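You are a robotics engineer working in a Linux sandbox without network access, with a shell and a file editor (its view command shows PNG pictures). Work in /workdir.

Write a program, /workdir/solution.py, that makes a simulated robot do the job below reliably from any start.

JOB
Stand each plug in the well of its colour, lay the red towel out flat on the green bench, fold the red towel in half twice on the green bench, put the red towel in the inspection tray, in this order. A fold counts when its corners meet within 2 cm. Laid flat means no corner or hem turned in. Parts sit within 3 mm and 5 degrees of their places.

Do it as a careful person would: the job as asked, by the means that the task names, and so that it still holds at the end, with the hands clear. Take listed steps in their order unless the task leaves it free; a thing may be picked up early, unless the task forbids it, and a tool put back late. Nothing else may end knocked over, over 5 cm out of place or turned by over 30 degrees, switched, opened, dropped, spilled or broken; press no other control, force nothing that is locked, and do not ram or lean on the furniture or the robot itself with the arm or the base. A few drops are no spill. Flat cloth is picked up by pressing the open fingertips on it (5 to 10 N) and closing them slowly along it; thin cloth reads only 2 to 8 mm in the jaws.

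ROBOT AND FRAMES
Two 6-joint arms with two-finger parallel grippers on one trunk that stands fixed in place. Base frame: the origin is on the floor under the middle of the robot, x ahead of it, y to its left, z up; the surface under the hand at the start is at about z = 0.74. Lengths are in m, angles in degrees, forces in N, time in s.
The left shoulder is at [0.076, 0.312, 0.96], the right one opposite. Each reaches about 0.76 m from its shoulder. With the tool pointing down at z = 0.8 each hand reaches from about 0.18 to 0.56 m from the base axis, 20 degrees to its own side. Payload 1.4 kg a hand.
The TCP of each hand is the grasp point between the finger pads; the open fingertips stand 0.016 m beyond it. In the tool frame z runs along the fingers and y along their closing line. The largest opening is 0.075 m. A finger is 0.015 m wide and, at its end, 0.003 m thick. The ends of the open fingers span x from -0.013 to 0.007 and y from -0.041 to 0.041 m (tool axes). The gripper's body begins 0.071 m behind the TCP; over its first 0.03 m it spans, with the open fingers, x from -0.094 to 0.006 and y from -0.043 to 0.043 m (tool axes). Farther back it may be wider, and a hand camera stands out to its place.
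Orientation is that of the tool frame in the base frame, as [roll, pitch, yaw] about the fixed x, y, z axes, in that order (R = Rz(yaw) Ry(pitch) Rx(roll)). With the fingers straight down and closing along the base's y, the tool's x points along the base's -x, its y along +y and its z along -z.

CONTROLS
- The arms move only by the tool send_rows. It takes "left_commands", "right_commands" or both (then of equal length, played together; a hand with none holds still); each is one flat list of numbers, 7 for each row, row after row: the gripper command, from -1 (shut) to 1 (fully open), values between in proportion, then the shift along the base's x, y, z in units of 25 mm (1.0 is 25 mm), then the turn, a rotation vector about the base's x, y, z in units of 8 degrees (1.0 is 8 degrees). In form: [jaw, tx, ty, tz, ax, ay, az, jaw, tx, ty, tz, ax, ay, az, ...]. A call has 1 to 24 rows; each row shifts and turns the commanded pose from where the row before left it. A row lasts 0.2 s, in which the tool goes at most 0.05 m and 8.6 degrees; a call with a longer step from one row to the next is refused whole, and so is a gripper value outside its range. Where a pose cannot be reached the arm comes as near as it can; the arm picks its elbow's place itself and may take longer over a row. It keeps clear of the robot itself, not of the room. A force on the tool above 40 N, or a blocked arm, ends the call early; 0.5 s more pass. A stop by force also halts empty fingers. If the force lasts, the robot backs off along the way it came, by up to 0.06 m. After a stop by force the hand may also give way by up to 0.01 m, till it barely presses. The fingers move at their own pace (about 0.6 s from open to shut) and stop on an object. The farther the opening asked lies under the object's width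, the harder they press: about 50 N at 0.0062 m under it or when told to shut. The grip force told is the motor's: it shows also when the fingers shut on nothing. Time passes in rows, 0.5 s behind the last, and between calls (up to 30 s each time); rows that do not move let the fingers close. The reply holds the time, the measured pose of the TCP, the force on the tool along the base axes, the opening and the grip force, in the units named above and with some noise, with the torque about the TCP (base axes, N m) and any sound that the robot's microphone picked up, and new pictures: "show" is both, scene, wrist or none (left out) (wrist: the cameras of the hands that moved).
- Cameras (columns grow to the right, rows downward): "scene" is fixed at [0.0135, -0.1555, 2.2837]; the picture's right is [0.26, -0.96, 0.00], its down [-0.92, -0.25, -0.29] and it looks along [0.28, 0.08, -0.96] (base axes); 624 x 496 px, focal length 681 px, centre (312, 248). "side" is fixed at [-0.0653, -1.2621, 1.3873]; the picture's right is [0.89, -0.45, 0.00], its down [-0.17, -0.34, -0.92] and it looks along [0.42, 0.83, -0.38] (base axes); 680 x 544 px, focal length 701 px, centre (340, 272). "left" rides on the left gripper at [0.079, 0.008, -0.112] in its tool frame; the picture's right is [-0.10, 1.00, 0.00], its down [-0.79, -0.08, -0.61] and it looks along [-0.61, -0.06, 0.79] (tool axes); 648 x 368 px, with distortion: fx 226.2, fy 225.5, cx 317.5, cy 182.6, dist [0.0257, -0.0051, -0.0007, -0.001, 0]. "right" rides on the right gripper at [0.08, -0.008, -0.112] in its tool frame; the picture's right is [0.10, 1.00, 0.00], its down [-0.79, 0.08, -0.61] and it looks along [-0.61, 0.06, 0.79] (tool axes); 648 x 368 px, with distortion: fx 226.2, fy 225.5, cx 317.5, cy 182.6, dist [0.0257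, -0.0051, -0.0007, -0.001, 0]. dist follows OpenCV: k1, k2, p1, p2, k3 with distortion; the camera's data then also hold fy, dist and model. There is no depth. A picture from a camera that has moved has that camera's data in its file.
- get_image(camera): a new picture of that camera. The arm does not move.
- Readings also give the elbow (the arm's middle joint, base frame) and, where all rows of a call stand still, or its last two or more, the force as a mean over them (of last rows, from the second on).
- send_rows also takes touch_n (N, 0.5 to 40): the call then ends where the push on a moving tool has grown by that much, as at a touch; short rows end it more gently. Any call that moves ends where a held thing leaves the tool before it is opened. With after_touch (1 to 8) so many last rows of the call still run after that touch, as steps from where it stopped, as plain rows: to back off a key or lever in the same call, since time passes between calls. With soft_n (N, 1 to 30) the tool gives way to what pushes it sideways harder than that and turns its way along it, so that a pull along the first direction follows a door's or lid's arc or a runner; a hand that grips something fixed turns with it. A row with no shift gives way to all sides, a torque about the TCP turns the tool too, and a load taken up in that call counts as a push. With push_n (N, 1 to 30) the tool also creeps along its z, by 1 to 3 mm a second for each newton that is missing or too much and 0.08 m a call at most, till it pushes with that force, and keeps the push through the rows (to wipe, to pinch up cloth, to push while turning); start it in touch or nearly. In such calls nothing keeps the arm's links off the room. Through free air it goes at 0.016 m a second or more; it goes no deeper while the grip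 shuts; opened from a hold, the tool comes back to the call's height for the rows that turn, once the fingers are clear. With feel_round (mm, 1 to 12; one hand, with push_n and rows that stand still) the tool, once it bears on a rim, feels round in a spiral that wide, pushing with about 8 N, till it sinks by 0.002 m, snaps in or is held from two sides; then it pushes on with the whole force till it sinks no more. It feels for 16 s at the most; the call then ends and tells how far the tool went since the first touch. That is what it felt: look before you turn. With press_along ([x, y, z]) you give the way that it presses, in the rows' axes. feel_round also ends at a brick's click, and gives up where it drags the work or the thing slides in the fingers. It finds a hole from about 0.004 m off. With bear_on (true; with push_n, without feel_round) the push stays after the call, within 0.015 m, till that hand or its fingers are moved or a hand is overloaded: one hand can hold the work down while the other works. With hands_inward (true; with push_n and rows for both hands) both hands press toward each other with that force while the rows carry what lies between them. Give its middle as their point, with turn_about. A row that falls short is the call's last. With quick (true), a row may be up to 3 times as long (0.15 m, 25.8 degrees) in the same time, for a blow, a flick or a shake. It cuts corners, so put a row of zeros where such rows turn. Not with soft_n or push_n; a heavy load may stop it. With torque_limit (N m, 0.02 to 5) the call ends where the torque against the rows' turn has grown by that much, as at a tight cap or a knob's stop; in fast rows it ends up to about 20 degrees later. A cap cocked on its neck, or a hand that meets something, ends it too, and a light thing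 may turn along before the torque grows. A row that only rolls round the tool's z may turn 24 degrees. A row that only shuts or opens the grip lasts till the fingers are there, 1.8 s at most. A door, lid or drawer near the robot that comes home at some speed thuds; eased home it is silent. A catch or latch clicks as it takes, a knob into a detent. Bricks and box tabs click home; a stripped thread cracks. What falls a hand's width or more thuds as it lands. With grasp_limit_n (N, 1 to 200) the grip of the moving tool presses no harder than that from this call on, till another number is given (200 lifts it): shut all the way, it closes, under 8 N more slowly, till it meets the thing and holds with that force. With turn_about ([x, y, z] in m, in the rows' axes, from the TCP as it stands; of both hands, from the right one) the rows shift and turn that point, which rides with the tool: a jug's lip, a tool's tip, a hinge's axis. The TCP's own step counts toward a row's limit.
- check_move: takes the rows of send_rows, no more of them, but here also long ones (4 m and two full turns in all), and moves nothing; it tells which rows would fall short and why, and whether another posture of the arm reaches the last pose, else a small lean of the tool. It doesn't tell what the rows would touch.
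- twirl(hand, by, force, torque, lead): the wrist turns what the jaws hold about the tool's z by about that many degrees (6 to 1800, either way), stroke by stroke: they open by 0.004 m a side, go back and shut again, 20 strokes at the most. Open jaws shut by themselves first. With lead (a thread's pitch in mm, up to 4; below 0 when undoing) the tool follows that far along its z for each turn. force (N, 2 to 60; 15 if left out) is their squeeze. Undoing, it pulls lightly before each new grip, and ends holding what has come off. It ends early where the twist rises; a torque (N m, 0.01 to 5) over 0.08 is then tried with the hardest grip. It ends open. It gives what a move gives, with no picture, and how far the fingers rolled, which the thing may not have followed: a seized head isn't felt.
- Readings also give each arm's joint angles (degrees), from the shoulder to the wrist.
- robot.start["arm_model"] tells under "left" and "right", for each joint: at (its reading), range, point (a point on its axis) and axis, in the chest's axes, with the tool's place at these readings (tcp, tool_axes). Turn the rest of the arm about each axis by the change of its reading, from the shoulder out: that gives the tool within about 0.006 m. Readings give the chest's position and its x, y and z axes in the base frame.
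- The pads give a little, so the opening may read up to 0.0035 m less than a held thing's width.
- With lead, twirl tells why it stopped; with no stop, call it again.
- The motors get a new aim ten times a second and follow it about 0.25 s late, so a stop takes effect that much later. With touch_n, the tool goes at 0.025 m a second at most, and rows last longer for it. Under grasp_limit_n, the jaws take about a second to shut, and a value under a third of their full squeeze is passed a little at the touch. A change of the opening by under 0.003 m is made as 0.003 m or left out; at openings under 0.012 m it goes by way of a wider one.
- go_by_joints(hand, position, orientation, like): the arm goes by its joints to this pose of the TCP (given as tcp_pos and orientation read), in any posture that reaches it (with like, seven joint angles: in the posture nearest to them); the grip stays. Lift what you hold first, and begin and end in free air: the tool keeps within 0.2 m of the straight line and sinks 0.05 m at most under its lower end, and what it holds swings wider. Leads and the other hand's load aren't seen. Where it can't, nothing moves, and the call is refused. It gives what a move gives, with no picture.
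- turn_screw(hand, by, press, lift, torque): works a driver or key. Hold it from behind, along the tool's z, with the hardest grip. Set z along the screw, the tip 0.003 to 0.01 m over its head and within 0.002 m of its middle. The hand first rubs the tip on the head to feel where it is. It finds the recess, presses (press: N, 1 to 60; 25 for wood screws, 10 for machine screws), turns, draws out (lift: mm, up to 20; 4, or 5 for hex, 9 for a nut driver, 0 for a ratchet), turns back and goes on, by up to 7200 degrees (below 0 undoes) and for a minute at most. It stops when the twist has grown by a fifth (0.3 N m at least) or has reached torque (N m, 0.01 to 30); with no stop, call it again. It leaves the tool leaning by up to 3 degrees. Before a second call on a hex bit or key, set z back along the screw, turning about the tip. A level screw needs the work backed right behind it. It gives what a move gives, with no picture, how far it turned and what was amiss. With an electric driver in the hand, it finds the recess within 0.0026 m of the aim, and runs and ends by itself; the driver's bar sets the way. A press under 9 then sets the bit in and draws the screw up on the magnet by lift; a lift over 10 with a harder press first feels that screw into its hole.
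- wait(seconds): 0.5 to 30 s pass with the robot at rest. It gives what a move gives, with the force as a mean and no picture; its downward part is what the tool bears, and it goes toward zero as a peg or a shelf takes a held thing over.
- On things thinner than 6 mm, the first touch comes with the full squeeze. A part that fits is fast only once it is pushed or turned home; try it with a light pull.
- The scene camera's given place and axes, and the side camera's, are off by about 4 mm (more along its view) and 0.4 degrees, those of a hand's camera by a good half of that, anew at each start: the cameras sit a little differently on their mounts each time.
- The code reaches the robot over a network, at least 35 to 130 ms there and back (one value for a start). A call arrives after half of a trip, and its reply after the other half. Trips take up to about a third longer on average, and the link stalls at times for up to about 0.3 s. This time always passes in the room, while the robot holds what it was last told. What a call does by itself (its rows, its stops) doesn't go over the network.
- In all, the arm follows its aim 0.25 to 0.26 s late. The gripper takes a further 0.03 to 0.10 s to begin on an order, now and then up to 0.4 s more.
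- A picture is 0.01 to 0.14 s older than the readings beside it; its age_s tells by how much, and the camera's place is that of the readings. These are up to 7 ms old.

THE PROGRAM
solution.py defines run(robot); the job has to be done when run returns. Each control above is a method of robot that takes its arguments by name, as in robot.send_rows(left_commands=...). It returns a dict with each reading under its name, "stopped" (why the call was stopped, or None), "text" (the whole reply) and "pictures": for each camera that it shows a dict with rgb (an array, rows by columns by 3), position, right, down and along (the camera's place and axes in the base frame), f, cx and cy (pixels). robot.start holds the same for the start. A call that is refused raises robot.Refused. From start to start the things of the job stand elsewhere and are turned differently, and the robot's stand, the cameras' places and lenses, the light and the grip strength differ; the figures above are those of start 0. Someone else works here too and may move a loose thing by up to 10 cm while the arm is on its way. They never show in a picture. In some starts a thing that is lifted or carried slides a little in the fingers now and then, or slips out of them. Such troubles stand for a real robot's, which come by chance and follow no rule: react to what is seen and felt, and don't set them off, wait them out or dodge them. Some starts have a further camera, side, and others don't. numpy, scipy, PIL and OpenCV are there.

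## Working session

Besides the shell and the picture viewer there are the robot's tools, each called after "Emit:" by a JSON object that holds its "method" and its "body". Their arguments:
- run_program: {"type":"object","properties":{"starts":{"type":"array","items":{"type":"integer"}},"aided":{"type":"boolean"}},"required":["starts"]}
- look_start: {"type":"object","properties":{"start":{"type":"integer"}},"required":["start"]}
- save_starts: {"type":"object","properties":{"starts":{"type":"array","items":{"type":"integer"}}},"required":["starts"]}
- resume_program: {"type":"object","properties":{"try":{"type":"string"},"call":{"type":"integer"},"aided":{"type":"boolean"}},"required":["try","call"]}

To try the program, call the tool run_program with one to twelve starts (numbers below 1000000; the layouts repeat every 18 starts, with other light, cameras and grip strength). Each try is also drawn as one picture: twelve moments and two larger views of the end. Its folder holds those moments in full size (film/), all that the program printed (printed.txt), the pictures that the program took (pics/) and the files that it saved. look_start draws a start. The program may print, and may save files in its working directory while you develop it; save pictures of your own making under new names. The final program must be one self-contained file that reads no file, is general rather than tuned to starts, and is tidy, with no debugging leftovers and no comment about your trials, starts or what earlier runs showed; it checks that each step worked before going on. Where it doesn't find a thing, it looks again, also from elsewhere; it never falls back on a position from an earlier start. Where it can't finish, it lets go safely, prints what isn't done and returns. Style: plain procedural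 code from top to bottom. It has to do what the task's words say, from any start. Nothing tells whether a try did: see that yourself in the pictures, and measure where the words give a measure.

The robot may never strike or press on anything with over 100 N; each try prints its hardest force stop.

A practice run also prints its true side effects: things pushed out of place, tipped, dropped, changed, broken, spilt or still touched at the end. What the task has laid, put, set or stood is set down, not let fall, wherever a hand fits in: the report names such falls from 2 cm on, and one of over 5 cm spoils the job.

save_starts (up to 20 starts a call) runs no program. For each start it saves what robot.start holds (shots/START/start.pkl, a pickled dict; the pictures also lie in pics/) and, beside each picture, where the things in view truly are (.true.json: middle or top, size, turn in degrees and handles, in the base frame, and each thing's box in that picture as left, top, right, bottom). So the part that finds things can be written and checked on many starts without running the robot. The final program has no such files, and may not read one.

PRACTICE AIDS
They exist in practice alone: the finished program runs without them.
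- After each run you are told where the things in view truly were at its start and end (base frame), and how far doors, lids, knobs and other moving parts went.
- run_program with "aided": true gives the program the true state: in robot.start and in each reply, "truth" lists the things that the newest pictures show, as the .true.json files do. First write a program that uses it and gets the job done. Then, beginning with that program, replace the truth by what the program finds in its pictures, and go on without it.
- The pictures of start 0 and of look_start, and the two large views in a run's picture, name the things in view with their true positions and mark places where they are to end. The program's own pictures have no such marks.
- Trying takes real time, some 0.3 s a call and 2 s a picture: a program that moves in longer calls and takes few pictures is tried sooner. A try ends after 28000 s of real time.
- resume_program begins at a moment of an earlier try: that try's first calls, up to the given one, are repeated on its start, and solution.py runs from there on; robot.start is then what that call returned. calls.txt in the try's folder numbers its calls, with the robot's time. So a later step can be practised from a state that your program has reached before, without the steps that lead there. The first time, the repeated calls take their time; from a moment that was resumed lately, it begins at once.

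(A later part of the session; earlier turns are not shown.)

```bash
cd /workdir; cat src/00_head.py src/40_motion.py src/72_outline.py
```

```text
"""Stand six plugs in their wells, then flatten a towel, fold it twice and lay it in the tray.

All places are kept in the bench frame: origin in the middle of the bench top, x away from
the robot, y to its left, z up. Lengths are in m.
"""
import itertools
from types import SimpleNamespace as Record

import cv2
import numpy as np
from scipy import ndimage
from scipy.optimize import least_squares

EX, EY, EZ = np.eye(3)
HANDS = ("left", "right")

# The things of the job.
BENCH_Z = 0.74
BENCH_HALF = np.array([0.3497, 0.4593])
BENCH_BEVEL = 0.0012
RACK_TOP = 0.024
RACK_HALF = np.array([0.0385, 0.1203])
WELLS_MIDDLE = np.array([0.0078, 0.0019, 0.0])
WELL_PITCH = 0.040
WELL_FLOOR = 0.008
TRAY_FLOOR = 0.004
TRAY_AHEAD = 0.161
TRAY_HALF = 0.119
COLOURS = ("white", "yellow", "orange", "green", "blue", "black")
FOOT_RADIUS = {colour: 0.009 + 0.0015 * i for i, colour in enumerate(COLOURS)}
FOOT_TOP = 0.020
PLUG_TOP = 0.056
PLUG_ROW = ([-0.012, -0.112, 0.0], [0.012, 0.112, WELL_FLOOR + PLUG_TOP])
HANDLE_RADIUS = 0.0072
LYING_HEIGHT = 0.0095
LYING_TILT = dict(zip(COLOURS, np.radians([93, 96, 97, 100, 100, 94])))
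TOWEL_SIDE = 0.352

# The robot.
ARM_BASE = {"left": np.array([0.06, 0.3, 0.96]), "right": np.array([0.06, -0.3, 0.96])}
SHOULDER_OUT, UPPER_ARM, FOREARM, WRIST = 0.02, 0.264, 0.2523, 0.074
FOREARM_BEND = np.radians(13.76)
TCP_FROM_WRIST = np.array([0.044, 0.0, 0.1665])
JOINT_RANGE = np.radians([[-148, 148], [-88, 118], [22, 175], [-88, 88], [-88, 88], [-118, 118]])
SLAB = ([-0.10, -0.43, 0.797], [0.16, 0.43, 0.86])
POST = ([-0.14, -0.05, 0.0], [-0.02, 0.05, 2.0])
FULL_OPEN = 0.075
TIP = 0.016

# Handling the plugs.
GRIP_HEIGHT = 0.045
PLUG_OPENING = 0.030
CARRY_RISE = 0.09
RELAY_COST = 3.0
HOLDS = list(itertools.product(HANDS, (0, 12, 24, 36, 46, 54, 60, -15, -30, -42, -48)))
TOUCH = 12.0

# Handling the towel.
CLOTH_LEAST = 0.0007
LONGEST_HANG = 0.47
LIGHT_PUSH, FIRM_PUSH = 4.0, 8.0
FULL_SQUEEZE = 200
SLIDE_OPENING = 0.070
CORNER_MISSING = 0.011
SPAN_SHORT = 0.022

# The map of the bench: x down the rows, y along the columns.
CELL = 0.002
MAP_HALF = BENCH_HALF + 0.10


class Trouble(Exception):
    """A step of the job could not be done."""


class Slipped(Exception):
    """A hand has lost what it held."""


# ---------------------------------------------------------------- moving

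def finger_corners(opening, side):
    """Corners of a hull round one finger, in the tool frame."""
    levels = ((TIP, -0.010, 0.003), (-0.064, -0.094, 0.027))
    return np.array([[x, side * (opening / 2 + y), z] for z, back, thick in levels
                     for x in (back, 0.006) for y in (0.0, thick)])


def arm_balls(job, hand, q, opening=FULL_OPEN):
    """Middles and radii of balls that cover the hand and the arm, in the bench frame."""
    place, axes, (shoulder, elbow, wrist, cuff) = chain(hand, q)
    half = opening / 2
    tool = np.array([[-0.002, side * (half + 0.002), 0.008, 0.009] for side in (-1, 1)]
                    + [[-0.018, side * (half + 0.006), -0.022, 0.022] for side in (-1, 1)]
                    + [[x, side * (half + 0.010), -0.056, 0.020] for side in (-1, 1) for x in (-0.008, -0.044, -0.078)]
                    + [[-0.044, 0, -0.085, 0.056], [-0.044, 0, -0.140, 0.036], [0.030, 0, -0.125, 0.020],
                       [0.085, 0, -0.117, 0.028]])
    motor = cuff + 0.055 * unit(np.cross(cuff - wrist, np.cross(EZ, direction(q[0]))))
    links = [motor, cuff, (cuff + wrist) / 2, *np.linspace(wrist, elbow, 6), *np.linspace(elbow, shoulder, 5)[1:]]
    middles = np.vstack([place + tool[:, :3] @ axes.T, links])
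    return (middles - job.origin) @ job.frame, np.r_[tool[:, 3], 0.04, 0.045, 0.06, [0.045] * 5, 0.06, [0.045] * 4]


def arm_mask(job, view, hand):
    """The pixels of a view that an arm may cover."""
    mask = np.zeros(view.light.shape, np.uint8)
    for middle, radius in zip(*arm_balls(job, hand, read_joints(job, hand), job.reply[hand + "_grip_width"])):
        depth = (middle - view.place) @ view.axes[:, 2]
        if depth > 0.4 * length(middle - view.place):
            size = view.focal[0] * (1.15 * radius + 0.015) * length(middle - view.place) / depth ** 2
            cv2.circle(mask, tuple(np.round(project(view, middle)).astype(int).tolist()), int(size), 1, -1)
    return mask > 0


def stand_mask(job, view):
    """The pixels of a view that the slab under the arms covers."""
    return shape_mask(view, (np.array(list(itertools.product(*np.transpose(SLAB)))) - job.origin) @ job.frame)


def box_distance(points, low, high):
    return length(np.maximum(np.maximum(low - points, points - high), 0))


def leaflet_distance(job, points):
    if job.leaflet is None:
        return np.ones(np.shape(points)[:-1])
    local = (points - job.leaflet.foot) @ job.leaflet.axes
    return box_distance(local, [0, -job.leaflet.half, -0.2], [0.3, job.leaflet.half, 0.315])


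def fixed_distance(job, points):
    """Distance of points from the robot's own stand, from the leaflet and from the row of plugs once it is complete."""
    in_base = points @ job.frame.T + job.origin
    distances = [box_distance(in_base, *SLAB), box_distance(in_base, *POST), leaflet_distance(job, points)]
    if len(job.seated) == len(COLOURS):
        distances.append(box_distance((points - in_rack(job.rack, WELLS_MIDDLE)) @ rotation(EZ * job.rack[2]), *PLUG_ROW))
    return np.min(distances, 0)


def arm_gap(balls, others):
    return (length(balls[0][:, None] - others[0]) - balls[1][:, None] - others[1]).min()


def room(job, hand, q, opening=FULL_OPEN, other=None):
    """Least gap between this arm and the stand, the leaflet and the other arm."""
    middles, radii = arm_balls(job, hand, q, opening)
    gap = (fixed_distance(job, middles) - radii)[:-2].min()
    return gap if other is None else min(gap, arm_gap((middles, radii), other))


def other_hand(hand):
    return HANDS[1 - HANDS.index(hand)]


def is_holding(job, hand):
    return job.arms[hand].least_width > 0


def other_balls(job, hand):
    return arm_balls(job, other_hand(hand), read_joints(job, other_hand(hand)))


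def send(job, rows, **options):
    """Play rows (by hand) in calls of 24 at most, until one is stopped."""
    count = len(next(iter(rows.values())))
    show = options.pop("show", None)
    for first in range(0, count, 24):
        commands = {hand + "_commands": np.ravel(steps[first:first + 24]).tolist() for hand, steps in rows.items()}
        last = {"show": show} if show and first + 24 >= count else {}
        job.reply = job.robot.send_rows(**commands, **options, **last)
        for hand in HANDS:
            if job.reply[hand + "_grip_width"] < job.arms[hand].least_width:
                job.arms[hand].least_width = -1.0
                raise Slipped("it slipped out of the %s hand" % hand)
        if job.reply["stopped"]:
            return False
    return True


def jaw(job, hand):
    return float(np.clip(2 * job.arms[hand].opening / FULL_OPEN - 1, -1, 1))


def follow(job, paths, speed=0.15, rest=0, **options):
    """Lead hands through poses of the motors (base frame) in straight lines, in step with each other."""
    rows = {hand: [] for hand in paths}
    here = {hand: read_pose(job.reply, hand) for hand in paths}
    for goals in zip(*paths.values()):
        goals = dict(zip(paths, goals))
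        steps = {hand: np.r_[(goals[hand][0] - here[hand][0]) / 0.025,
                             np.degrees(rotation_vector(goals[hand][1] @ here[hand][1].T)) / 8] for hand in paths}
        count = max(1, *(int(np.ceil(max(length(step[:3]) / (8 * speed), length(step[3:]) / min(1.0, 8 * speed))))
                         for step in steps.values()))
        for hand in paths:
            rows[hand] += [[jaw(job, hand), *steps[hand] / count]] * count
        here = goals
    for hand in paths:
        rows[hand] += [[jaw(job, hand), 0, 0, 0, 0, 0, 0]] * rest
    return send(job, rows, **options)


def move(job, paths, **options):
    """Lead hands through true poses (bench frame) in straight lines."""
    return follow(job, {hand: [chain(hand, motor_joints(job, hand, np.asarray(place, float), axes))[:2]
                               for place, axes in path] for hand, path in paths.items()}, **options)


def shift(job, hand, by, **options):
    place, axes = read_pose(job.reply, hand)
    return follow(job, {hand: [(place + job.frame @ by, axes)]}, **options)


def set_jaws(job, hands, opening, rows=1, **options):
    """Open or shut the jaws of one hand or of several, over so many rows."""
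    steps = {}
    for hand in [hands] if isinstance(hands, str) else hands:
        before = 2 * job.reply[hand + "_grip_width"] / FULL_OPEN - 1
        job.arms[hand].opening, job.arms[hand].least_width = opening, -1.0
        steps[hand] = [[value, 0, 0, 0, 0, 0, 0] for value in np.linspace(min(before, 1), jaw(job, hand), rows + 1)[1:]]
    return send(job, steps, **options)


def joint_path(job, hand, goal, height):
    """Joint angles from here to the goal with the fingertips at least so high, clear of everything; or None."""
    here, other = read_joints(job, hand), other_balls(job, hand)
    opening = job.reply[hand + "_grip_width"]

    def raised(q, by):
        place, axes, _ = chain(hand, q)
        return joints_for(hand, place + by * EZ, axes)

    def tip_height(q):
        return chain(hand, q)[0][2] - TIP - job.origin[2]

    wanted = min(0.015, room(job, hand, here, opening, other) - 0.003, room(job, hand, goal, opening, other) - 0.003)
    lowest = min(height, tip_height(here), tip_height(goal)) - 0.01
    folded = lambda q: np.r_[q[0], FOLDED[1:5], q[5]]
    for stops in ([], [raised((here + goal) / 2, 0.05)], [raised(here, 0.06), raised(goal, 0.06)],
                  [raised(here, 0.14), raised(goal, 0.14)], [folded((here + goal) / 2)], [folded(here), folded(goal)]):
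        stops = [here, *stops, goal]
        path = []
        for a, b in zip(stops, stops[1:]):
            turn = np.degrees(max(np.abs(b - a).max(), length(rotation_vector(chain(hand, b)[1] @ chain(hand, a)[1].T))))
            path += list(np.linspace(a, b, 2 + int(max(turn / 7.5, length(chain(hand, b)[0] - chain(hand, a)[0]) / 0.036)))[1:])
        if all(slack(q) > min(0, slack(here)) and tip_height(q) > lowest and room(job, hand, q, opening, other) > wanted
               for q in path):
            return path
    return None


def swing(job, hand, goal, height=0.10, beside=False, **options):
    """Go through free air to these joint angles. The other arm makes way, unless this one is to work beside it."""
    path = joint_path(job, hand, goal, height)
    tight = path is None or min(arm_gap(arm_balls(job, hand, q), other_balls(job, hand)) for q in path) < 0.05
    if tight and not beside and not is_holding(job, other_hand(hand)):
        park(job, other_hand(hand), away=True)
        path = joint_path(job, hand, goal, height)
    if path is None:
        raise Trouble("the %s arm has no clear way" % hand)
    return follow(job, {hand: [chain(hand, q)[:2] for q in path]}, **{"speed": 0.22, **options})


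def travel(job, hand, place, axes, height=0.10, beside=False, **options):
    """Go to a pose by way of free air: up, across and down."""
    here, held = pose(job, hand)
    if here[2] - TIP < height - 0.01:
        move(job, {hand: [(at_height(here, height + TIP), held)]})
    if place[2] - TIP >= height - 0.01:
        return swing(job, hand, motor_joints(job, hand, place, axes), height, beside, **options)
    swing(job, hand, motor_joints(job, hand, at_height(place, height + TIP), axes), height, beside)
    return move(job, {hand: [(place, axes)]}, **options)


FOLDED = np.radians([0, -28, 118, 82, 0, 0])


def covered_share(job, hand, q, points):
    """The share of these points that the arm would hide from the scene camera."""
    middles, radii = arm_balls(job, hand, q)
    sights = unit(points - job.scene.place)
    off = length(np.cross(sights[:, None], middles - job.scene.place))
    return np.mean(np.any(off < 1.15 * radii + 0.02, 1))


def park(job, hand, keep_in_view=None, away=False):
    """Fold the arm out of the way of the other one, or out of the scene camera's sight of some points."""
    here = read_joints(job, hand)
    if keep_in_view is not None and covered_share(job, hand, here, keep_in_view) == 0:
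        return
    outward = 1 if hand == "left" else -1
    choices = [np.r_[np.radians(turn) * outward, FOLDED[1:]] for turn in ([75] if away else range(-60, 136, 15))]
    cost = lambda q: abs(q[0] - here[0]) + (0 if away else 300 * covered_share(job, hand, q, keep_in_view))
    place, axes = pose(job, hand)
    if place[2] < 0.10:
        move(job, {hand: [(at_height(place, 0.11), axes)]})
    for q in sorted(choices, key=cost):
        if np.abs(q - here).max() < 0.05:
            return
        path = joint_path(job, hand, q, 0.10)
        if path is not None:
            follow(job, {hand: [chain(hand, step)[:2] for step in path]}, speed=0.22)
            return


# ---------------------------------------------------------------- the towel's outline

def towel_in(view, z=0.004):
    """What a view shows of the towel: the places that it covers, its outline (anticlockwise), middle and area; or None."""
    red = (top_view(view, view.red, z) > 0.5) & (top_view(view, view.hidden, z) < 0.5)
    parts = blobs(grown(shrunk(grown(red, 1), 2), 1))
    if not parts or parts[0].sum() * CELL ** 2 < 0.002:
        return None
    covered = ndimage.binary_fill_holes(parts[0])
    points = at_height(map_place(np.argwhere(covered)), 0.0)
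    border = cv2.findContours(covered.astype(np.uint8), cv2.RETR_EXTERNAL, cv2.CHAIN_APPROX_NONE)[0][0][:, 0, ::-1]
    return Record(covered=covered, points=points, outline=at_height(map_place(border), 0.0),
                  middle=points.mean(0), area=len(points) * CELL ** 2)


def corner_near(towel, end):
    """A tip of the outline, the way inward from it, and the angle that the towel fills round it."""
    near = towel.points[length(towel.points - end) < 0.045]
    return Record(tip=end, inward=unit(near.mean(0) - end), angle=2 * len(near) * CELL ** 2 / 0.045 ** 2)


def outermost(towel, outward):
    out = towel.outline @ outward
    end = towel.outline[np.argmax(out)]
    return corner_near(towel, towel.outline[(out > out.max() - 0.002) & (length(towel.outline - end) < 0.01)].mean(0))


def corner_shift(view, corner):
    """How far from its known place a close view shows a corner; None if it doesn't show it."""
    steps = np.arange(-0.05, 0.05, 0.001)
    points = corner.tip + at_height(np.stack(np.meshgrid(steps, steps), -1), 0.003)
    pixels = project(view, points)
    red = shrunk((sample(view.red, pixels) > 0.35) & (sample(view.hidden, pixels) < 0.5) & in_picture(view, pixels), 1)
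    offsets = at_height(points[red] - corner.tip, 0.0)
    if len(offsets) < 100:
        return None
    out = -offsets @ corner.inward - 0.25 * np.abs(offsets @ np.cross(EZ, corner.inward))
    moved = offsets[out > out.max() - 0.002].mean(0)
    return moved - 0.001 * corner.inward if length(moved) < 0.04 else None


def outline_corners(towel):
    """The tips of the outline, anticlockwise."""
    corners = []
    for corner in sorted((outermost(towel, direction(angle)) for angle in np.radians(np.arange(0, 360, 15))), key=lambda corner: corner.angle):
        if all(length(corner.tip - other.tip) > 0.035 for other in corners):
            corners.append(corner)
    return sorted(corners, key=lambda corner: heading(corner.tip - towel.middle))


def hems(towel):
    """Pairs of tips that may be the two ends of one side of the towel, with the towel on the left of the way from
    the first to the second; the likeliest first. The far one is best: it trailed when the towel was laid out."""
    found = []
    for first, second in itertools.permutations(outline_corners(towel), 2):
        span, along = length(second.tip - first.tip), unit(second.tip - first.tip)
        beyond = np.max((towel.outline - first.tip) @ np.cross(along, EZ))
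        chord = np.linspace(first.tip, second.tip, 12)
        wavy = length(chord[:, None] - towel.outline).min(1).max()
        if 0.24 < span < 0.38 and beyond < 0.035 and wavy < 0.045:
            blunt = sum((max(np.degrees(corner.angle) - 105, 0) / 15) ** 2 + (max(75 - np.degrees(corner.angle), 0) / 30) ** 2
                        for corner in (first, second))
            short = (max(TOWEL_SIDE - 0.015 - span, 0) / 0.03) ** 2
            found.append(Record(cost=blunt + short + (max(beyond, wavy) / 0.025) ** 2 + 1.5 * (1 - along[1]), ends=(first, second)))
    return sorted(found, key=lambda hem: hem.cost)


def four_corners(towel):
    """The corners (anticlockwise) of a towel that lies about as a rectangle. Beside its tip, each has the place where
    the lines of its two sides meet."""
    middle, short, long, yaw = bounding_rectangle(towel.outline)
    offsets, lines = towel.outline - at_height(middle, 0.0), []
    for side in range(4):
        out, along = direction(yaw + side * np.pi / 2), direction(yaw + (side + 1) * np.pi / 2)
        near = (np.abs(offsets @ along) < 0.38 * (long, short)[side % 2]) & (offsets @ out > 0)
        slope, reach = np.polyfit(offsets[near] @ along, offsets[near] @ out + CELL / 2, 1) if near.sum() > 4 else (0.0, 0.0)
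        lines.append(np.r_[(out - slope * along)[:2], reach])
    corners = []
    for side in range(4):
        pair, outward = np.array([lines[side - 1], lines[side]]), direction(yaw + (side - 0.5) * np.pi / 2)
        meeting = at_height(middle + np.linalg.lstsq(pair[:, :2], pair[:, 2], rcond=None)[0], 0.0)
        end = outermost(towel, outward).tip
        corners.append(Record(tip=end, inward=-outward, meeting=meeting, missing=(meeting - end) @ outward))
    return corners


def corner_pairs(towel):
    """Each two corners, with the share that their distance is short of the flat towel's; the shortest first."""
    corners = four_corners(towel)
    pairs = [Record(corners=(corners[a], corners[b]),
                    short=1 - length(corners[a].meeting - corners[b].meeting) / TOWEL_SIDE / np.sqrt(1 + (b - a == 2)))
             for a, b in itertools.combinations(range(4), 2)]
    return sorted(pairs, key=lambda pair: -pair.short)


def sides_of(towel):
    """The near, right, far and left side of a towel that lies about as a rectangle: the middle, the way inward and the length."""
    corners = four_corners(towel)
    sides = [Record(tip=(a.meeting + b.meeting) / 2, inward=unit(np.cross(EZ, b.meeting - a.meeting)), span=length(b.meeting - a.meeting))
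             for a, b in zip(corners, corners[1:] + corners[:1])]
    near = int(np.argmax([side.inward[0] for side in sides]))
    return sides[near:] + sides[:near]


def fills_rectangle(towel):
    _, short, long, _ = bounding_rectangle(towel.outline)
    return towel.area > 0.82 * short * long


def is_flat(towel, allowance=1.0):
    """Whether the outline is the whole square: no corner is missing, and no ridge draws two corners together."""
    note("FLAT", round(towel.area / TOWEL_SIDE ** 2, 3), fills_rectangle(towel) and (np.array([c.missing for c in four_corners(towel)]) * 1000, np.array([p.short for p in corner_pairs(towel)]) * 100))  #DEV
    return (fills_rectangle(towel) and towel.area > 0.955 * TOWEL_SIDE ** 2 and corner_pairs(towel)[0].short < SPAN_SHORT * allowance
            and max(corner.missing for corner in four_corners(towel)) < CORNER_MISSING * allowance)


def has_shape(towel, folds, leeway=0.0):
    """Whether the outline is that of the towel laid flat and folded in half so many times."""
    if not fills_rectangle(towel):
        return False
    spans = np.sort([side.span for side in sides_of(towel)])
    missing = max(corner.missing for corner in four_corners(towel))
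    note("SHAPE", folds, round(towel.area / TOWEL_SIDE ** 2, 3), spans * 1000, missing * 1000)  #DEV
    over = spans - TOWEL_SIDE * np.where(np.arange(4) < 2 * folds, 0.5, 1.0)
    return (over.min() > -0.015 and over.max() < 0.012 + 0.004 * folds and missing < 0.0125 + 0.004 * folds + leeway
            and towel.area > (0.955 - 0.04 * folds) * TOWEL_SIDE ** 2 / 2 ** folds)


def shows_towel(view, towel):
    """Whether a hand's view shows the towel where it was."""
    near = length(map_points()[..., :2] - view.tool[0][:2]) < 0.16
    seen = near & (top_view(view, 1 - view.hidden, 0.006) > 0.99)
    wrong = seen & ((top_view(view, view.red, 0.010) > 0.3) & ~grown(towel.covered, 8)
                    | (top_view(view, view.bench) > 0.5) & shrunk(towel.covered, 6))
    note("  wrong", round(wrong.sum() * CELL ** 2 * 1e4, 1))  #DEV
    return wrong.sum() * CELL ** 2 < 0.0015


def find_towel(job):
    """The towel as the scene camera shows it, or else as a hand's camera does."""
    towel = towel_in(look_at_bench(job))
    towel_truth(job, "look"); side_shot(job)  #DEV
    for x, y in itertools.product((-0.25, 0.0), (0.0, 0.3, -0.3)):
        point = None if towel else next(viewpoints(job, np.array([x, y, 0.0])), None)
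        if point:
            travel(job, point.hand, point.place, point.axes, rest=1)
            towel = towel_in(scene_view(job)) or towel_in(hand_view(job, point.hand))
    if towel is None:
        raise Trouble("the towel was not found")
    return towel
```

```bash
cd /workdir; cat src/75_slide.py src/90_run.py; cat dev/devtools.py; cat dev/go.sh dev/q.sh dev/nn.sh dev/v.sh dev/build.sh dev/bb.sh dev/variants.py
```

```text
# ---------------------------------------------------------------- sliding the towel along the bench

def approach(job, towel, poses, opening):
    """Bring hands above these poses and look. Returns the poses less the arms' drift; None if the towel has moved."""
    middle, found = np.mean([place for place, _ in poses.values()], 0), {}
    for hand, (place, axes) in poses.items():
        job.arms[hand].opening = opening
        apart = unit(place - middle) * max(0.11 - length(place - middle), 0)
        travel(job, hand, place + apart + 0.06 * EZ, axes, beside=bool(found), rest=1)
        view = hand_view(job, hand)
        if not shows_towel(view, towel):
            return None
        found[hand] = place - at_height(drift(job, hand, view), 0.0), axes
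    return found


def on_floor(place, axes, floor=0.0):
    """This pose, raised or lowered until the lowest part of the sliding fingertips is at the floor's height."""
    lowest = min(axes[2] @ [x, side * SLIDE_OPENING / 2, TIP] for x in (-0.010, 0.006) for side in (-1, 1))
    return at_height(place, floor - lowest), axes


def plan_slide(job, points, anchor, stops, stretch=0.0):
    """Plan for hands to press on points of the towel and slide it, so that an anchor on it goes through stops;
    each is a place and the turn since the start. The hands may also draw apart. None if that cannot be done."""
    stops = np.array([np.r_[place[:2], turn] for place, turn in [(anchor, 0.0)] + stops])
    steps = np.vstack([stops[:1]] + [np.linspace(a, b, 2 + int(abs(b[2] - a[2]) / 0.25))[1:] for a, b in zip(stops, stops[1:])])
    choices = {hand: [] for hand in points}
    for hand, yaw in itertools.product(points, np.radians([0, 30, -30, 60, -60, 90, -90])):
        offset = at_height(points[hand] - anchor, 0.0)
        keys = [(at_height(step, 0.004) + rotation(EZ * step[2]) @ (offset + apart * unit(offset)), tool_axes(yaw + step[2]))
                for step, apart in zip(steps, np.linspace(0, stretch / 2, len(steps)))]
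        poses = list(itertools.takewhile(bool, (eased(job, hand, *key) for key in keys)))
        leans = np.arccos(np.minimum([-axes[2, 2] for _, axes in poses], 1))
        if len(poses) == len(keys) and leans.max() < 0.9:
            choices[hand].append(Record(cost=abs(yaw) + 3 * leans.mean() + 3 * np.ptp(leans), keys=keys, start=poses[0]))
    for ways in sorted(itertools.product(*choices.values()), key=lambda ways: sum(way.cost for way in ways))[:8]:
        starts = {hand: way.start for hand, way in zip(points, ways)}
        paths = tip_paths(job, {hand: way.keys for hand, way in zip(points, ways)}, starts)
        if paths:
            return Record(cost=sum(way.cost for way in ways), starts=starts, paths=paths)
    return None


def glide(job, plan, poses):
    """Lead hands that were pressed down at these poses along the paths of a plan."""
    floors = {hand: pose(job, hand)[0][2] - poses[hand][0][2] for hand in poses}
    note("slide", plan.cost, floors)  #DEV
    done = move(job, {hand: [on_floor(*step, floors[hand]) for step in plan.paths[hand]] for hand in poses},
                speed=0.06, push_n=LIGHT_PUSH, press_along=[0, 0, -1])
    [state(job, hand, "slid") for hand in poses]  #DEV
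    return done


def slide(job, towel, plan):
    """Carry out a plan to slide the towel; the hands stay on it. True if that was done."""
    poses = plan and approach(job, towel, {hand: on_floor(*start) for hand, start in plan.starts.items()}, SLIDE_OPENING)
    if not poses:
        return False
    press(job, poses, LIGHT_PUSH)
    return glide(job, plan, poses)


def towel_home(job):
    """Where the middle of the towel lies best while it is flat."""
    return lay_lane(job, TOWEL_SIDE)[1] + 0.16 * EX


def plan_comb(job, towel):
    """Plans to draw the towel's near side over the edge of the bench, and to pull it home by its far side."""
    near, _, far, _ = sides_of(towel)
    over = np.clip(TOWEL_SIDE + 0.015 - length(far.tip - near.tip), 0.05, 0.075)
    lane, square = lay_lane(job, TOWEL_SIDE)[1], -heading(near.inward)
    middle = near.tip + (lane[0] + BENCH_HALF[0] + over) * near.inward
    aside = np.cross(EZ, near.inward) * (near.span / 2 - 0.06)
    end = np.array([lane[0], np.clip(near.tip[1], lane[1] - 0.04, lane[1] + 0.04), 0.0])
    out = plan_slide(job, {"left": middle + aside, "right": middle - aside}, middle, [(end + 0.06 * EX, square), (end, square)])
    middle = end + rotation(EZ * square) @ (far.tip + 0.045 * far.inward - middle)
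    aside = rotation(EZ * square) @ np.cross(far.inward, EZ) * (far.span / 2 - 0.06)
    home = towel_home(job) + (TOWEL_SIDE / 2 - 0.045) * EX, np.pi / 2 - heading(aside)
    return out, out and plan_slide(job, {"left": middle + aside, "right": middle - aside}, middle, [home], 0.008)


def comb(job, towel):
    """Let the near side hang over the edge of the bench, where whatever is turned in falls open, and pull it back.
    One hand always presses on the towel, so that it cannot slide off."""
    out, back = plan_comb(job, towel)
    if not back:
        return False
    note("COMB")  #DEV
    if slide(job, towel, out):
        poses = {hand: on_floor(*start) for hand, start in back.starts.items()}
        for hand, (place, axes) in poses.items():
            go_vertically(job, hand, 0.05)
            move(job, {hand: [(place + 0.05 * EZ, axes)]})
            press(job, {hand: (place, axes)}, LIGHT_PUSH)
        glide(job, back, poses)
    return True


def iron(job, towel):
    """Open each corner that is turned in: one finger pins the towel while the other strokes outward over it."""
    holds, around = [], surroundings(job)
    for corner in four_corners(towel):
        point = corner.meeting + np.clip(2 * corner.missing + 0.015, 0.05, 0.13) * corner.inward
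        spots = [Record(point=point, closing=heading(corner.inward) + turn, opening=0.014, cost=(turn / 0.3) ** 2) for turn in (0, -0.4, 0.4)]
        if corner.missing > CORNER_MISSING:
            holds += sorted((hold for hand in HANDS for hold in pinch_holds(job, around, hand, spots)), key=lambda hold: hold.cost)[:1]
    for hold in holds:
        note("IRON", hold.hand, hold.point, hold.cost)  #DEV
        inward = direction(hold.closing)
        axes = dipped(hold.axes, inward, -0.03)
        poses = approach(job, towel, {hold.hand: (ground_place(hold.point, axes), axes)}, hold.opening)
        if not poses:
            break
        press(job, poses, FIRM_PUSH)
        rub(job, {hold.hand: 0.5 * inward}, FULL_OPEN - 0.001)
    return bool(holds)


def stretch(job, towel):
    """Pull out the ridges between the two corners that they bring nearest together."""
    for pair in corner_pairs(towel):
        ends = sorted((corner.meeting + 0.06 * corner.inward for corner in pair.corners), key=lambda end: -end[1])
        middle = np.mean(ends, 0)
        plan = pair.short > SPAN_SHORT and plan_slide(job, dict(zip(HANDS, ends)), middle, [(middle, 0.0)], 0.02 + 0.5 * pair.short)
        if plan:
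            note("STRETCH", pair.short, ends)  #DEV
            slide(job, towel, plan)
            return True
    return False


def smooth(job, towel, done):
    """Do the next step that a towel needs which lies open but for a strip, corners or ridges, and add it to those done.
    False if none is left to try."""
    if towel.area < 0.7 * TOWEL_SIDE ** 2 or not fills_rectangle(towel):
        return False
    near, right, far, left = (TOWEL_SIDE - side.span for side in sides_of(towel))
    steps = [] if max(near, far) > 0.07 else [comb] if max(left, right) > 0.022 else [iron, stretch, comb]
    for step in steps + ([stretch] if comb in done and max(left, right) < 0.04 else []):
        if done.count(step) < 2 + (step is stretch) and step(job, towel):
            done.append(step)
            return True
    return False


def plan_hem_lay(job, towel):
    plans = [(hem, plan_hem(job, towel, hem)) for hem in hems(towel)[:4] if hem.cost < 6]
    return min(((2 * hem.cost + 0.3 * plan.cost, plan) for hem, plan in plans if plan), key=lambda pair: pair[0], default=(0, None))[1]


def flatten(job):
    """Lay the towel out and smooth it, until it is seen to lie flat where it can be folded."""
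    done, hem_lays = [], 0
    for _ in range(50):
        towel = find_towel(job)
        checkpoint(job, "s%d" % DEV.calls)  #DEV
        if is_flat(towel, 1 + 0.1 * len(done)) and plan_fold(job, towel, 0):
            return
        try:
            if not smooth(job, towel, done):
                plan = plan_hem_lay(job, towel) if hem_lays < 3 and towel.area > 0.55 * TOWEL_SIDE ** 2 else None
                done, hem_lays = [], hem_lays + 1 if plan else 0
                note("BY HEM" if plan else "DRAG")  #DEV
                if plan:
                    take_and_lay(job, plan)
                else:
                    lay_by_ends(job, towel)
            let_go(job)
        except (Slipped, Trouble) as trouble:
            print("Starting again with the towel:", trouble)
            note("SLIPPED", repr(trouble))  #DEV
            set_down(job)
    raise Trouble("the towel would not lie flat")


# ---------------------------------------------------------------- the whole job

def unseen_plugs(job):
    """The colours of the plugs that no close look shows in their wells."""
    unseen = list(COLOURS)
    for point in itertools.islice(viewpoints(job, in_rack(job.rack, WELLS_MIDDLE)), 4):
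        travel(job, point.hand, point.place, point.axes, rest=1)
        view = hand_view(job, point.hand)
        unseen = [colour for colour in unseen if not shows_seated(job, view, colour)]
        if not unseen:
            break
    return unseen


def do_towel(job):
    """Flatten the towel, fold it and put it away; begin again from flat whenever a step has spoilt it."""
    for _ in range(8):
        flatten(job)
        try:
            if fold_and_put_away(job):
                return
            print("The towel is not as it should be; starting again from flat.")
        except (Slipped, Trouble) as trouble:
            print("Starting again with the towel:", trouble)
            set_down(job)
        note("AGAIN")  #DEV
    raise Trouble("the towel is not folded and in the tray")


def run(robot):
    robot = Spy(robot)  #DEV
    job, undone = new_job(robot), ["plugs in their wells", "towel flattened, folded twice and in the tray"]
    try:
        survey(job)
        for hand in HANDS:
            calibrate(job, hand)
        checkpoint(job, "cal")  #DEV
        seat_plugs(job)
        checkpoint(job, "plugs")  #DEV
        undone = undone[1:]
        do_towel(job)
        undone = ["%s plug in its well" % colour for colour in unseen_plugs(job)]
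        look_at_bench(job)
    except (Trouble, Slipped, robot.Refused) as trouble:
        print("Stopped:", trouble)
        let_go(job)
    print("Not done: " + "; ".join(undone) if undone else "The job is done.")


import pickle, os, sys, time
DEV = Record(n=0, notes=None, truth=None, truth0=None, calls=0, force=False, last=None, cap=100000, side=False, wrist=False, t0=time.time())
def note(*a):
    if DEV.notes is None:
        DEV.notes = open('notes.txt', 'w') if os.path.exists('calls.txt') or '/runs/' in os.getcwd() else sys.stdout
    with np.printoptions(precision=3, suppress=True, linewidth=200):
        print('[%d]' % DEV.calls, *[round(float(x), 4) if isinstance(x, (float, np.floating)) else x for x in a], file=DEV.notes, flush=True)
def dev_view(job, name, view, picture):
    if '/runs/' not in os.getcwd(): return
    DEV.n += 1
    os.makedirs('v', exist_ok=True)
    d = {k: v for k, v in vars(view).items() if k not in ('rgb', 'soft', 'light', 'bench', 'wood', 'red', 'hidden', 'shades')}
    d['png'] = cv2.imencode('.png', np.asarray(picture['rgb'])[..., ::-1])[1]
    d['hid'] = cv2.imencode('.png', (view.hidden > 0.5).astype(np.uint8))[1]; d.pop('gripper', None); d.update(rack=job.rack, leaflet=job.leaflet and vars(job.leaflet), truth0=DEV.truth0)
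    d.update(truth=DEV.truth, origin=job.origin, frame=job.frame, calls=DEV.calls, name=name)
    pickle.dump(d, open('v/%03d_%s.pkl' % (DEV.n, name), 'wb'))
    view.tag = DEV.n
class Spy:
    def __init__(s, robot):
        s._r = robot; s.start = robot.start; s.Refused = robot.Refused; DEV.truth = DEV.truth0 = robot.start.get('truth')
    def __getattr__(s, name):
        f = getattr(s._r, name)
        def g(**kw):
            DEV.calls += 1
            if DEV.calls > DEV.cap: note('CAP'); DEV.cap = 100000; raise Trouble('cap') if False else SystemError('call cap')
            r = f(**kw)
            if r.get('pictures'): DEV.truth = r.get('truth')
            if r.get('stopped') and 'touch' not in r['stopped']: note('STOP', r['stopped'][:110])
            for k in r:
                if 'sound' in k or 'heard' in k: note('SOUND', k, r[k])
            return r
        return g
def true_thing(job, name):
    found = [t for t in DEV.truth or [] if t['name'] == name]
    return found[-1] if found else None
def true_frame(truth, frame):
    b = [t for t in truth if t['name'] == 'green bench' and 'top' in t][0]
    yaw = heading(frame[:, 0]); y = np.radians(b['yaw']); y += np.round((yaw - y) / (np.pi / 2)) * np.pi / 2
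    return np.array(b['top']), rotation(EZ * y)
def to_bench(job, p):
    o, f = true_frame(DEV.truth0, job.frame) if DEV.truth0 else (job.origin, job.frame)
    return (np.asarray(p, float) - o) @ f
def checkpoint(job, name):
    note('CHECKPOINT', name, 'call', DEV.calls, 'clock', job.reply.get('clock'))
    pickle.dump(({k: v for k, v in vars(job).items() if k not in ('robot', 'reply')}, DEV.calls), open('state_%s.pkl' % name, 'wb'))
def restore(robot, path):
    d, DEV.calls = pickle.load(open(path, 'rb'))
    job = Record(robot=robot, **d)
    job.reply = robot.wait(seconds=0.5); DEV.calls = int(open('/workdir/dev/call%d.txt' % start_number()).read())
    for h in HANDS:
        if job.reply[h + '_grip_width'] > 0.015: job.arms[h].opening = job.reply[h + '_grip_width']; job.arms[h].least_width = -1.0
    return job
def state(job, h, tag='', *more):
    r = job.reply; note(tag, h, pose(job, h)[0], 'F', r[h + '_force'], 'w', r[h + '_grip_width'], r[h + '_grip_force'], (r['stopped'] or '')[:16], *more)
def true_plug(job, colour):
    t = true_thing(job, colour + ' setting plug')
    return t and (to_bench(job, t['centre']), t['tilt'])
def check_plug(job, colour, fit, foot=None):
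    t = true_plug(job, colour)
    note('  plug', colour, fit and round(float(fit.score), 2), fit and t and (fit.foot + 0.028 * fit.up - t[0]) * 1000, t, fit and np.degrees(np.arccos(fit.up[2])), '' if foot is None else (fit.foot - foot) * 1000)
def check_held(job, hand, colour, view, grip, fit):
    t = true_plug(job, colour)
    note('  held', colour, 'w', job.reply[hand + '_grip_width'], round(float(fit.score), 2), t and ((view.tool[0] + view.tool[1] @ grip + 0.028 * EZ - t[0]) * 1000, (fit.foot + 0.028 * EZ - t[0]) * 1000, t[1]), 'drift', drift(job, hand, view) * 1000)
def towel_truth(job, tag=''):
    t = true_thing(job, 'red towel')
    if not t: return None
    C = to_bench(job, t['own_corners'])
    note('TOWEL', tag, C.ravel(), 'open', t['lies_open'], 'top', round(t['top_z'] - 0.74, 3), 'gaps', np.array([length(a - b) for a, b in itertools.combinations(C, 2)]).round(3) * 1000)
    return C
def side_shot(job, must=False):
    if not DEV.truth0: return
    if 'side' in job.robot.start['pictures'] or DEV.side: job.robot.get_image(camera='side')
    elif must: job.robot.get_image(camera='scene')
def start_number():
    import re
    return int(re.findall(r'start(\d+)', os.getcwd())[-1])

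def about_right(towel, folds):
    return fills_rectangle(towel) and 0.8 < towel.area / TOWEL_SIDE ** 2 * 2 ** folds < 1.15
#!/bin/bash
# go.sh body.py RUN STATE [CALL] [args]: build an experiment that resumes from that state
cd /workdir; body=$1; run=$2; st=$3; call=$4; shift 4
[ "$call" == "-" ] && call=$(python3 -c "
import re;print([l.split('call')[1].split()[0] for l in open('runs/$run/notes.txt') if 'CHECKPOINT $st ' in l][-1])")
echo "$run $st $@" >> dev/resume.txt; echo $((call+1)) > dev/call${run##*start}.txt
cat dev/towel_exp.py dev/$body > dev/exp_now.py; dev/build.sh exp_now.py; echo resume $run call $call
#!/bin/bash
# q.sh arg1 arg2 ... : extra args for the next runs, one each
cd /workdir; printf '%s\n' "$@" > dev/queue.txt; r=$(ls runs | tail -1 | cut -c1-3); echo $((10#$r+1)) > dev/queue_first.txt
#!/bin/bash
# nn.sh N pattern: lines of the last N runs
cd /workdir; for r in $(ls runs | tail -$1); do echo "== $r $(sed -n "$(( 10#${r:0:3} - $(cat dev/queue_first.txt) + 1 ))p" dev/queue.txt 2>/dev/null)"; grep -E "$2" runs/$r/notes.txt | sed 's/array//g; s/np.float64//g; s/  */ /g; s/0\.\([0-9][0-9][0-9]\)/.\1/g' | cut -c1-170; tail -3 runs/$r/printed.txt; done
#!/bin/bash
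# v.sh wristspec... : wrist crops over side/scene crops of the last run
cd /workdir; r=$(ls runs | tail -1 | cut -c1-3); first=$1; shift; a=""; for x in "$@"; do a="$a $r:$x"; done
python3 dev/wc.py 4 $a; cp dev/a.png dev/b.png; python3 dev/tw.py 1 side,scene 6 260 $first >/dev/null; python3 -c "
import cv2,numpy as np
a,b=cv2.imread('dev/a.png'),cv2.imread('dev/b.png'); w=max(a.shape[1],b.shape[1]); f=lambda i:np.pad(i,((0,0),(0,w-i.shape[1]),(0,0))); cv2.imwrite('dev/a.png',np.vstack([f(b),f(a)]))"
#!/bin/bash
# usage: build.sh [experiment.py]   (dev build)   |   build.sh final
cd /workdir
if [ "$1" == "final" ]; then
  cat src/*.py | grep -v '#DEV$' > solution.py
elif [ -n "$1" ]; then
  cat $(ls src/*.py | grep -v 90_) dev/devtools.py dev/$1 > solution.py
else
  cat src/*.py dev/devtools.py > solution.py
fi
python3 -m py_compile solution.py && wc -l solution.py
#!/bin/bash
cd /workdir; cat src/*.py dev/devtools.py dev/batch_tail.py dev/variants.py > solution.py; python3 -m py_compile solution.py && wc -l solution.py; python3 -m pyflakes solution.py 2>&1 | head
def variants(n):
    DEV.cap, DEV.toss = 440, True
    k = [54,55,56,57,58,60,61,62,64,65,68,71].index(n)
    vars(PLEATS[1]).update([dict(opening=0.044, lean=0), dict(opening=0.058, lean=0), dict(opening=0.072, lean=36)][k % 3])
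    if k % 2: vars(PLEATS[2]).update(opening=0.070, inset=0.020, short=0.036)
```

```bash
cd /workdir; cat dev/towel_exp.py dev/batch_tail.py; dev/nn.sh 1 "PLAN|TOWEL|pinched|SHAPE| at "; cat src/62_plug_moves.py | sed -n 1,60p
```

```text
def look(job,tag,wrist=False):
    view=look_at_bench(job); C=towel_truth(job,tag); side_shot(job); view.mask=job.towel_map
    job.towel_map=job.towel_map&False
    return C,view
def resume(robot):
    lines=[l for l in open('/workdir/dev/resume.txt') if l.split()]
    queue=[l for l in open('/workdir/dev/queue.txt').read().split('\n') if l.strip()]
    spec=[l.split() for l in lines if l.split()[0].endswith('start%d'%start_number())][-1]
    k=int(os.path.basename(os.getcwd()).split('_')[0])-int(open('/workdir/dev/queue_first.txt').read())
    return restore(Spy(robot),'/workdir/runs/%s/state_%s.pkl'%(spec[0],spec[1])),spec[2:]+([queue[k]] if 0<=k<len(queue) else [])
def toss_plugs(job):
    """dev only: throw the plugs that stand in the towel's way off the bench, by the truth"""
    look_at_bench(job)
    for colour in COLOURS:
        t = true_plug(job, colour)
        if t and t[1] < 15: job.plugs[colour] = Record(foot=at_height(t[0], float(tray_height(job, t[0]))), up=EZ)
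    for colour in list(job.plugs):
        plug = job.plugs[colour]
        takes = ways_to_hold(job, surroundings(job, colour), colour, plug.foot, plug.up, HOLDS, range(0, 360, 30))
        job.plugs.pop(colour)
        if not takes or (plug.foot[1] < -0.2 and tray_height(job, plug.foot) == 0): continue
        hold = min(takes.values(), key=lambda h: h.cost); hand = hold.hand
        place = grip_place(colour, plug.foot, EZ, hold.axes); job.arms[hand].opening = 0.04
        try:
            travel(job, hand, place + 0.08 * EZ, hold.axes)
            move(job, {hand: [(place, hold.axes)]}, rest=1); set_jaws(job, hand, 0.0)
            park(job, hand, away=True); set_jaws(job, hand, 0.04)
        except Trouble as e: note('toss', e)
    job.seated = set(COLOURS)
    job.plugs = {c: Record(foot=well_place(job.rack, c) + WELL_FLOOR * EZ, up=EZ) for c in COLOURS}
_run = run
def run(robot):
    global seat_plugs, unseen_plugs
    n = start_number()
    DEV.force = True
    variants(n)
    if DEV.toss: seat_plugs, unseen_plugs = toss_plugs, lambda job: []
    note('VARIANT', [vars(p) for p in PLEATS])
    try: _run(robot)
    except SystemError as e: print(e)
    except Exception:
        import traceback; traceback.print_exc(); note('CRASH', traceback.format_exc()[-600:])
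== 084_start41 
[236] TOWEL look [ .031 .093 .001 .029 .088 .001 -.323 .088 .001 -.318 .086 .001] open 0.5 top 0.01 gaps [ 5. 354. 349. 352. 347. 5.]
[237] SHAPE 1 .496 [172.111 175.144 35.744 357.987] 5.4771
[237] PLAN 9.4729 .0166 [(([-.313, .244, 0. ]), -89, 46, ([-.002, .248, 0. ])), (([-0.31 , .104, 0. ]), 91, 0, ([-.006, .108, 0. ]))] [([ .172, -.569, -.804]), ([ .097, .
[251] pinched left [-.285 .243 .018] F [0.4, 0.5, 6.4] w .0043 47.3 [-.284 .231 .007]
[251] pinched right [-.285 .098 .017] F [-2.4, -1.7, 8.3] w .0028 37.3 [-.284 .098 .001]
[253] TOWEL pinch [ .028 .091 .001 .025 .085 .001 -.285 .083 .005 -.285 .087 .004] open 0.46 top .025 gaps [ 7. 313. 313. 310. 310. 4.]
[253] at [(([-.284, .231, .007]), .0043), (([-.284, .097, .001]), .0028)]
[255] TOWEL top [ .022 .088 .001 .016 .082 .001 -.147 .102 .095 -.147 .106 .096] open 0.32 top .124 gaps [ 8. 194. 195. 189. 190. 4.]
[260] TOWEL laid [ .026 .088 .001 0.02 .081 .001 -.007 .098 .008 -.007 .102 0.01 ] open 0.26 top .039 gaps [ 9. 35. 37. 33. 35. 4.]
[260] at [(([-.002, .246, .016]), .005), (([-.005, .109, .014]), .0028)]
[263] TOWEL opened [ .026 .085 .001 0.02 .079 .001 -.008 .106 .029 .003 0.1 .022] open 0.26 top .034 gaps [ 8. 49. 35. 48. 34. 14.]
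[263] at [(([-.003, .245, .014]), 0.04), (([-.005, .101, .012]), .0397)]
[266] TOWEL stroked [.035 0.08 .001 .029 .074 .001 .007 .104 .027 .016 .096 .023] open 0.26 top .032 gaps [ 8. 45. 33. 45. 34. 13.]
[266] at [(([.037, .255, 0.01 ]), 0.04), (([.011, .095, .009]), .0397)]
[269] TOWEL risen [.035 0.08 .001 .029 .074 .001 .043 0.09 .025 .023 .093 0.01 ] open 0.26 top .025 gaps [ 8. 27. 20. 32. 22. 25.]
[269] at [(([.027, .262, .072]), 0.04), (([.008, .093, .072]), .0397)]
[275] TOWEL look [.035 0.08 .001 .029 .074 .001 .043 0.09 .025 .023 .093 0.01 ] open 0.26 top .025 gaps [ 8. 27. 20. 32. 22. 25.]
[276] SHAPE 2 .248 [169.161 169.547 183.338 183.783] 18.7037


# ---------------------------------------------------------------- finding the plugs

def loose_colours(job):
    return [colour for colour in COLOURS if colour not in job.seated]


def lost_colours(job):
    return [colour for colour in COLOURS if colour not in job.plugs]


def look_at_bench(job):
    """A picture from above with both arms out of the way; it renews what is known of the rack and the towel."""
    points = map_points()[::20, ::20].reshape(-1, 3)
    for hand in 2 * HANDS:
        park(job, hand, points[np.all(np.abs(points[:, :2]) < BENCH_HALF, 1)])
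    view = scene_view(job)
    rack = find_rack(view)
    if rack is not None and max(length(well_place(rack, c) - well_place(job.rack, c)) for c in COLOURS) > 0.003:
        job.rack = rack
        for colour in job.seated:
            job.plugs[colour].foot = well_place(rack, colour) + WELL_FLOOR * EZ
    red = blobs(grown(shrunk(top_view(view, view.red, 0.015) > 0.5, 2), 2))
    job.towel_map = red[0] if red else np.zeros(map_points().shape[:2], bool)
    return view


def viewpoints(job, target):
    """Poses from which a hand's camera sees a place from above, each from another side than those before."""
    options, sights = [], []
    for hand, turn, lean, back in itertools.product(HANDS, range(-135, 136, 45), (10, 30, 50), (0.14, 0.22)):
        out = heading(target - arm_base(job, hand))
        for toward in (out, out + np.radians(turn)):
            axes = tool_axes(out + np.radians(turn), np.radians(lean), toward)
            place = at_height(target, 0.04) - back * axes[:, 2]
            q = motor_joints(job, hand, place, axes)
            if slack(q) > 4 and room(job, hand, q) > 0.02:
                sight = unit(target - place - axes @ job.arms[hand].mount_place)
                options.append(Record(hand=hand, place=place, axes=axes, q=q, sight=sight, cost=3 * back + 1.5 * sight[2]))
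    while options:
        apart = lambda option: min([length(option.sight - sight) for sight in sights] + [0.7])
        best = min(options, key=lambda option: option.cost - 3 * apart(option)
                   + 0.1 * np.abs(option.q - read_joints(job, option.hand)).max())
        sights.append(best.sight)
        options = [option for option in options if apart(option) > 0.25]
        yield best


def note_plug(job, colour, fit):
    """Keep where a plug was found, and whether that is in its well."""
    if fit.up[2] > np.cos(np.radians(14)):
        fit.foot, fit.up = handle_middle(fit) - GRIP_HEIGHT * EZ, EZ
        ground = float(tray_height(job, fit.foot))
        fit.foot[2] = min([ground] + [WELL_FLOOR] * (ground == RACK_TOP), key=lambda floor: abs(floor - fit.foot[2]))
        if length(fit.foot - well_place(job.rack, colour) - WELL_FLOOR * EZ) < 0.005:
            job.seated.add(colour)
    job.plugs[colour] = fit
```

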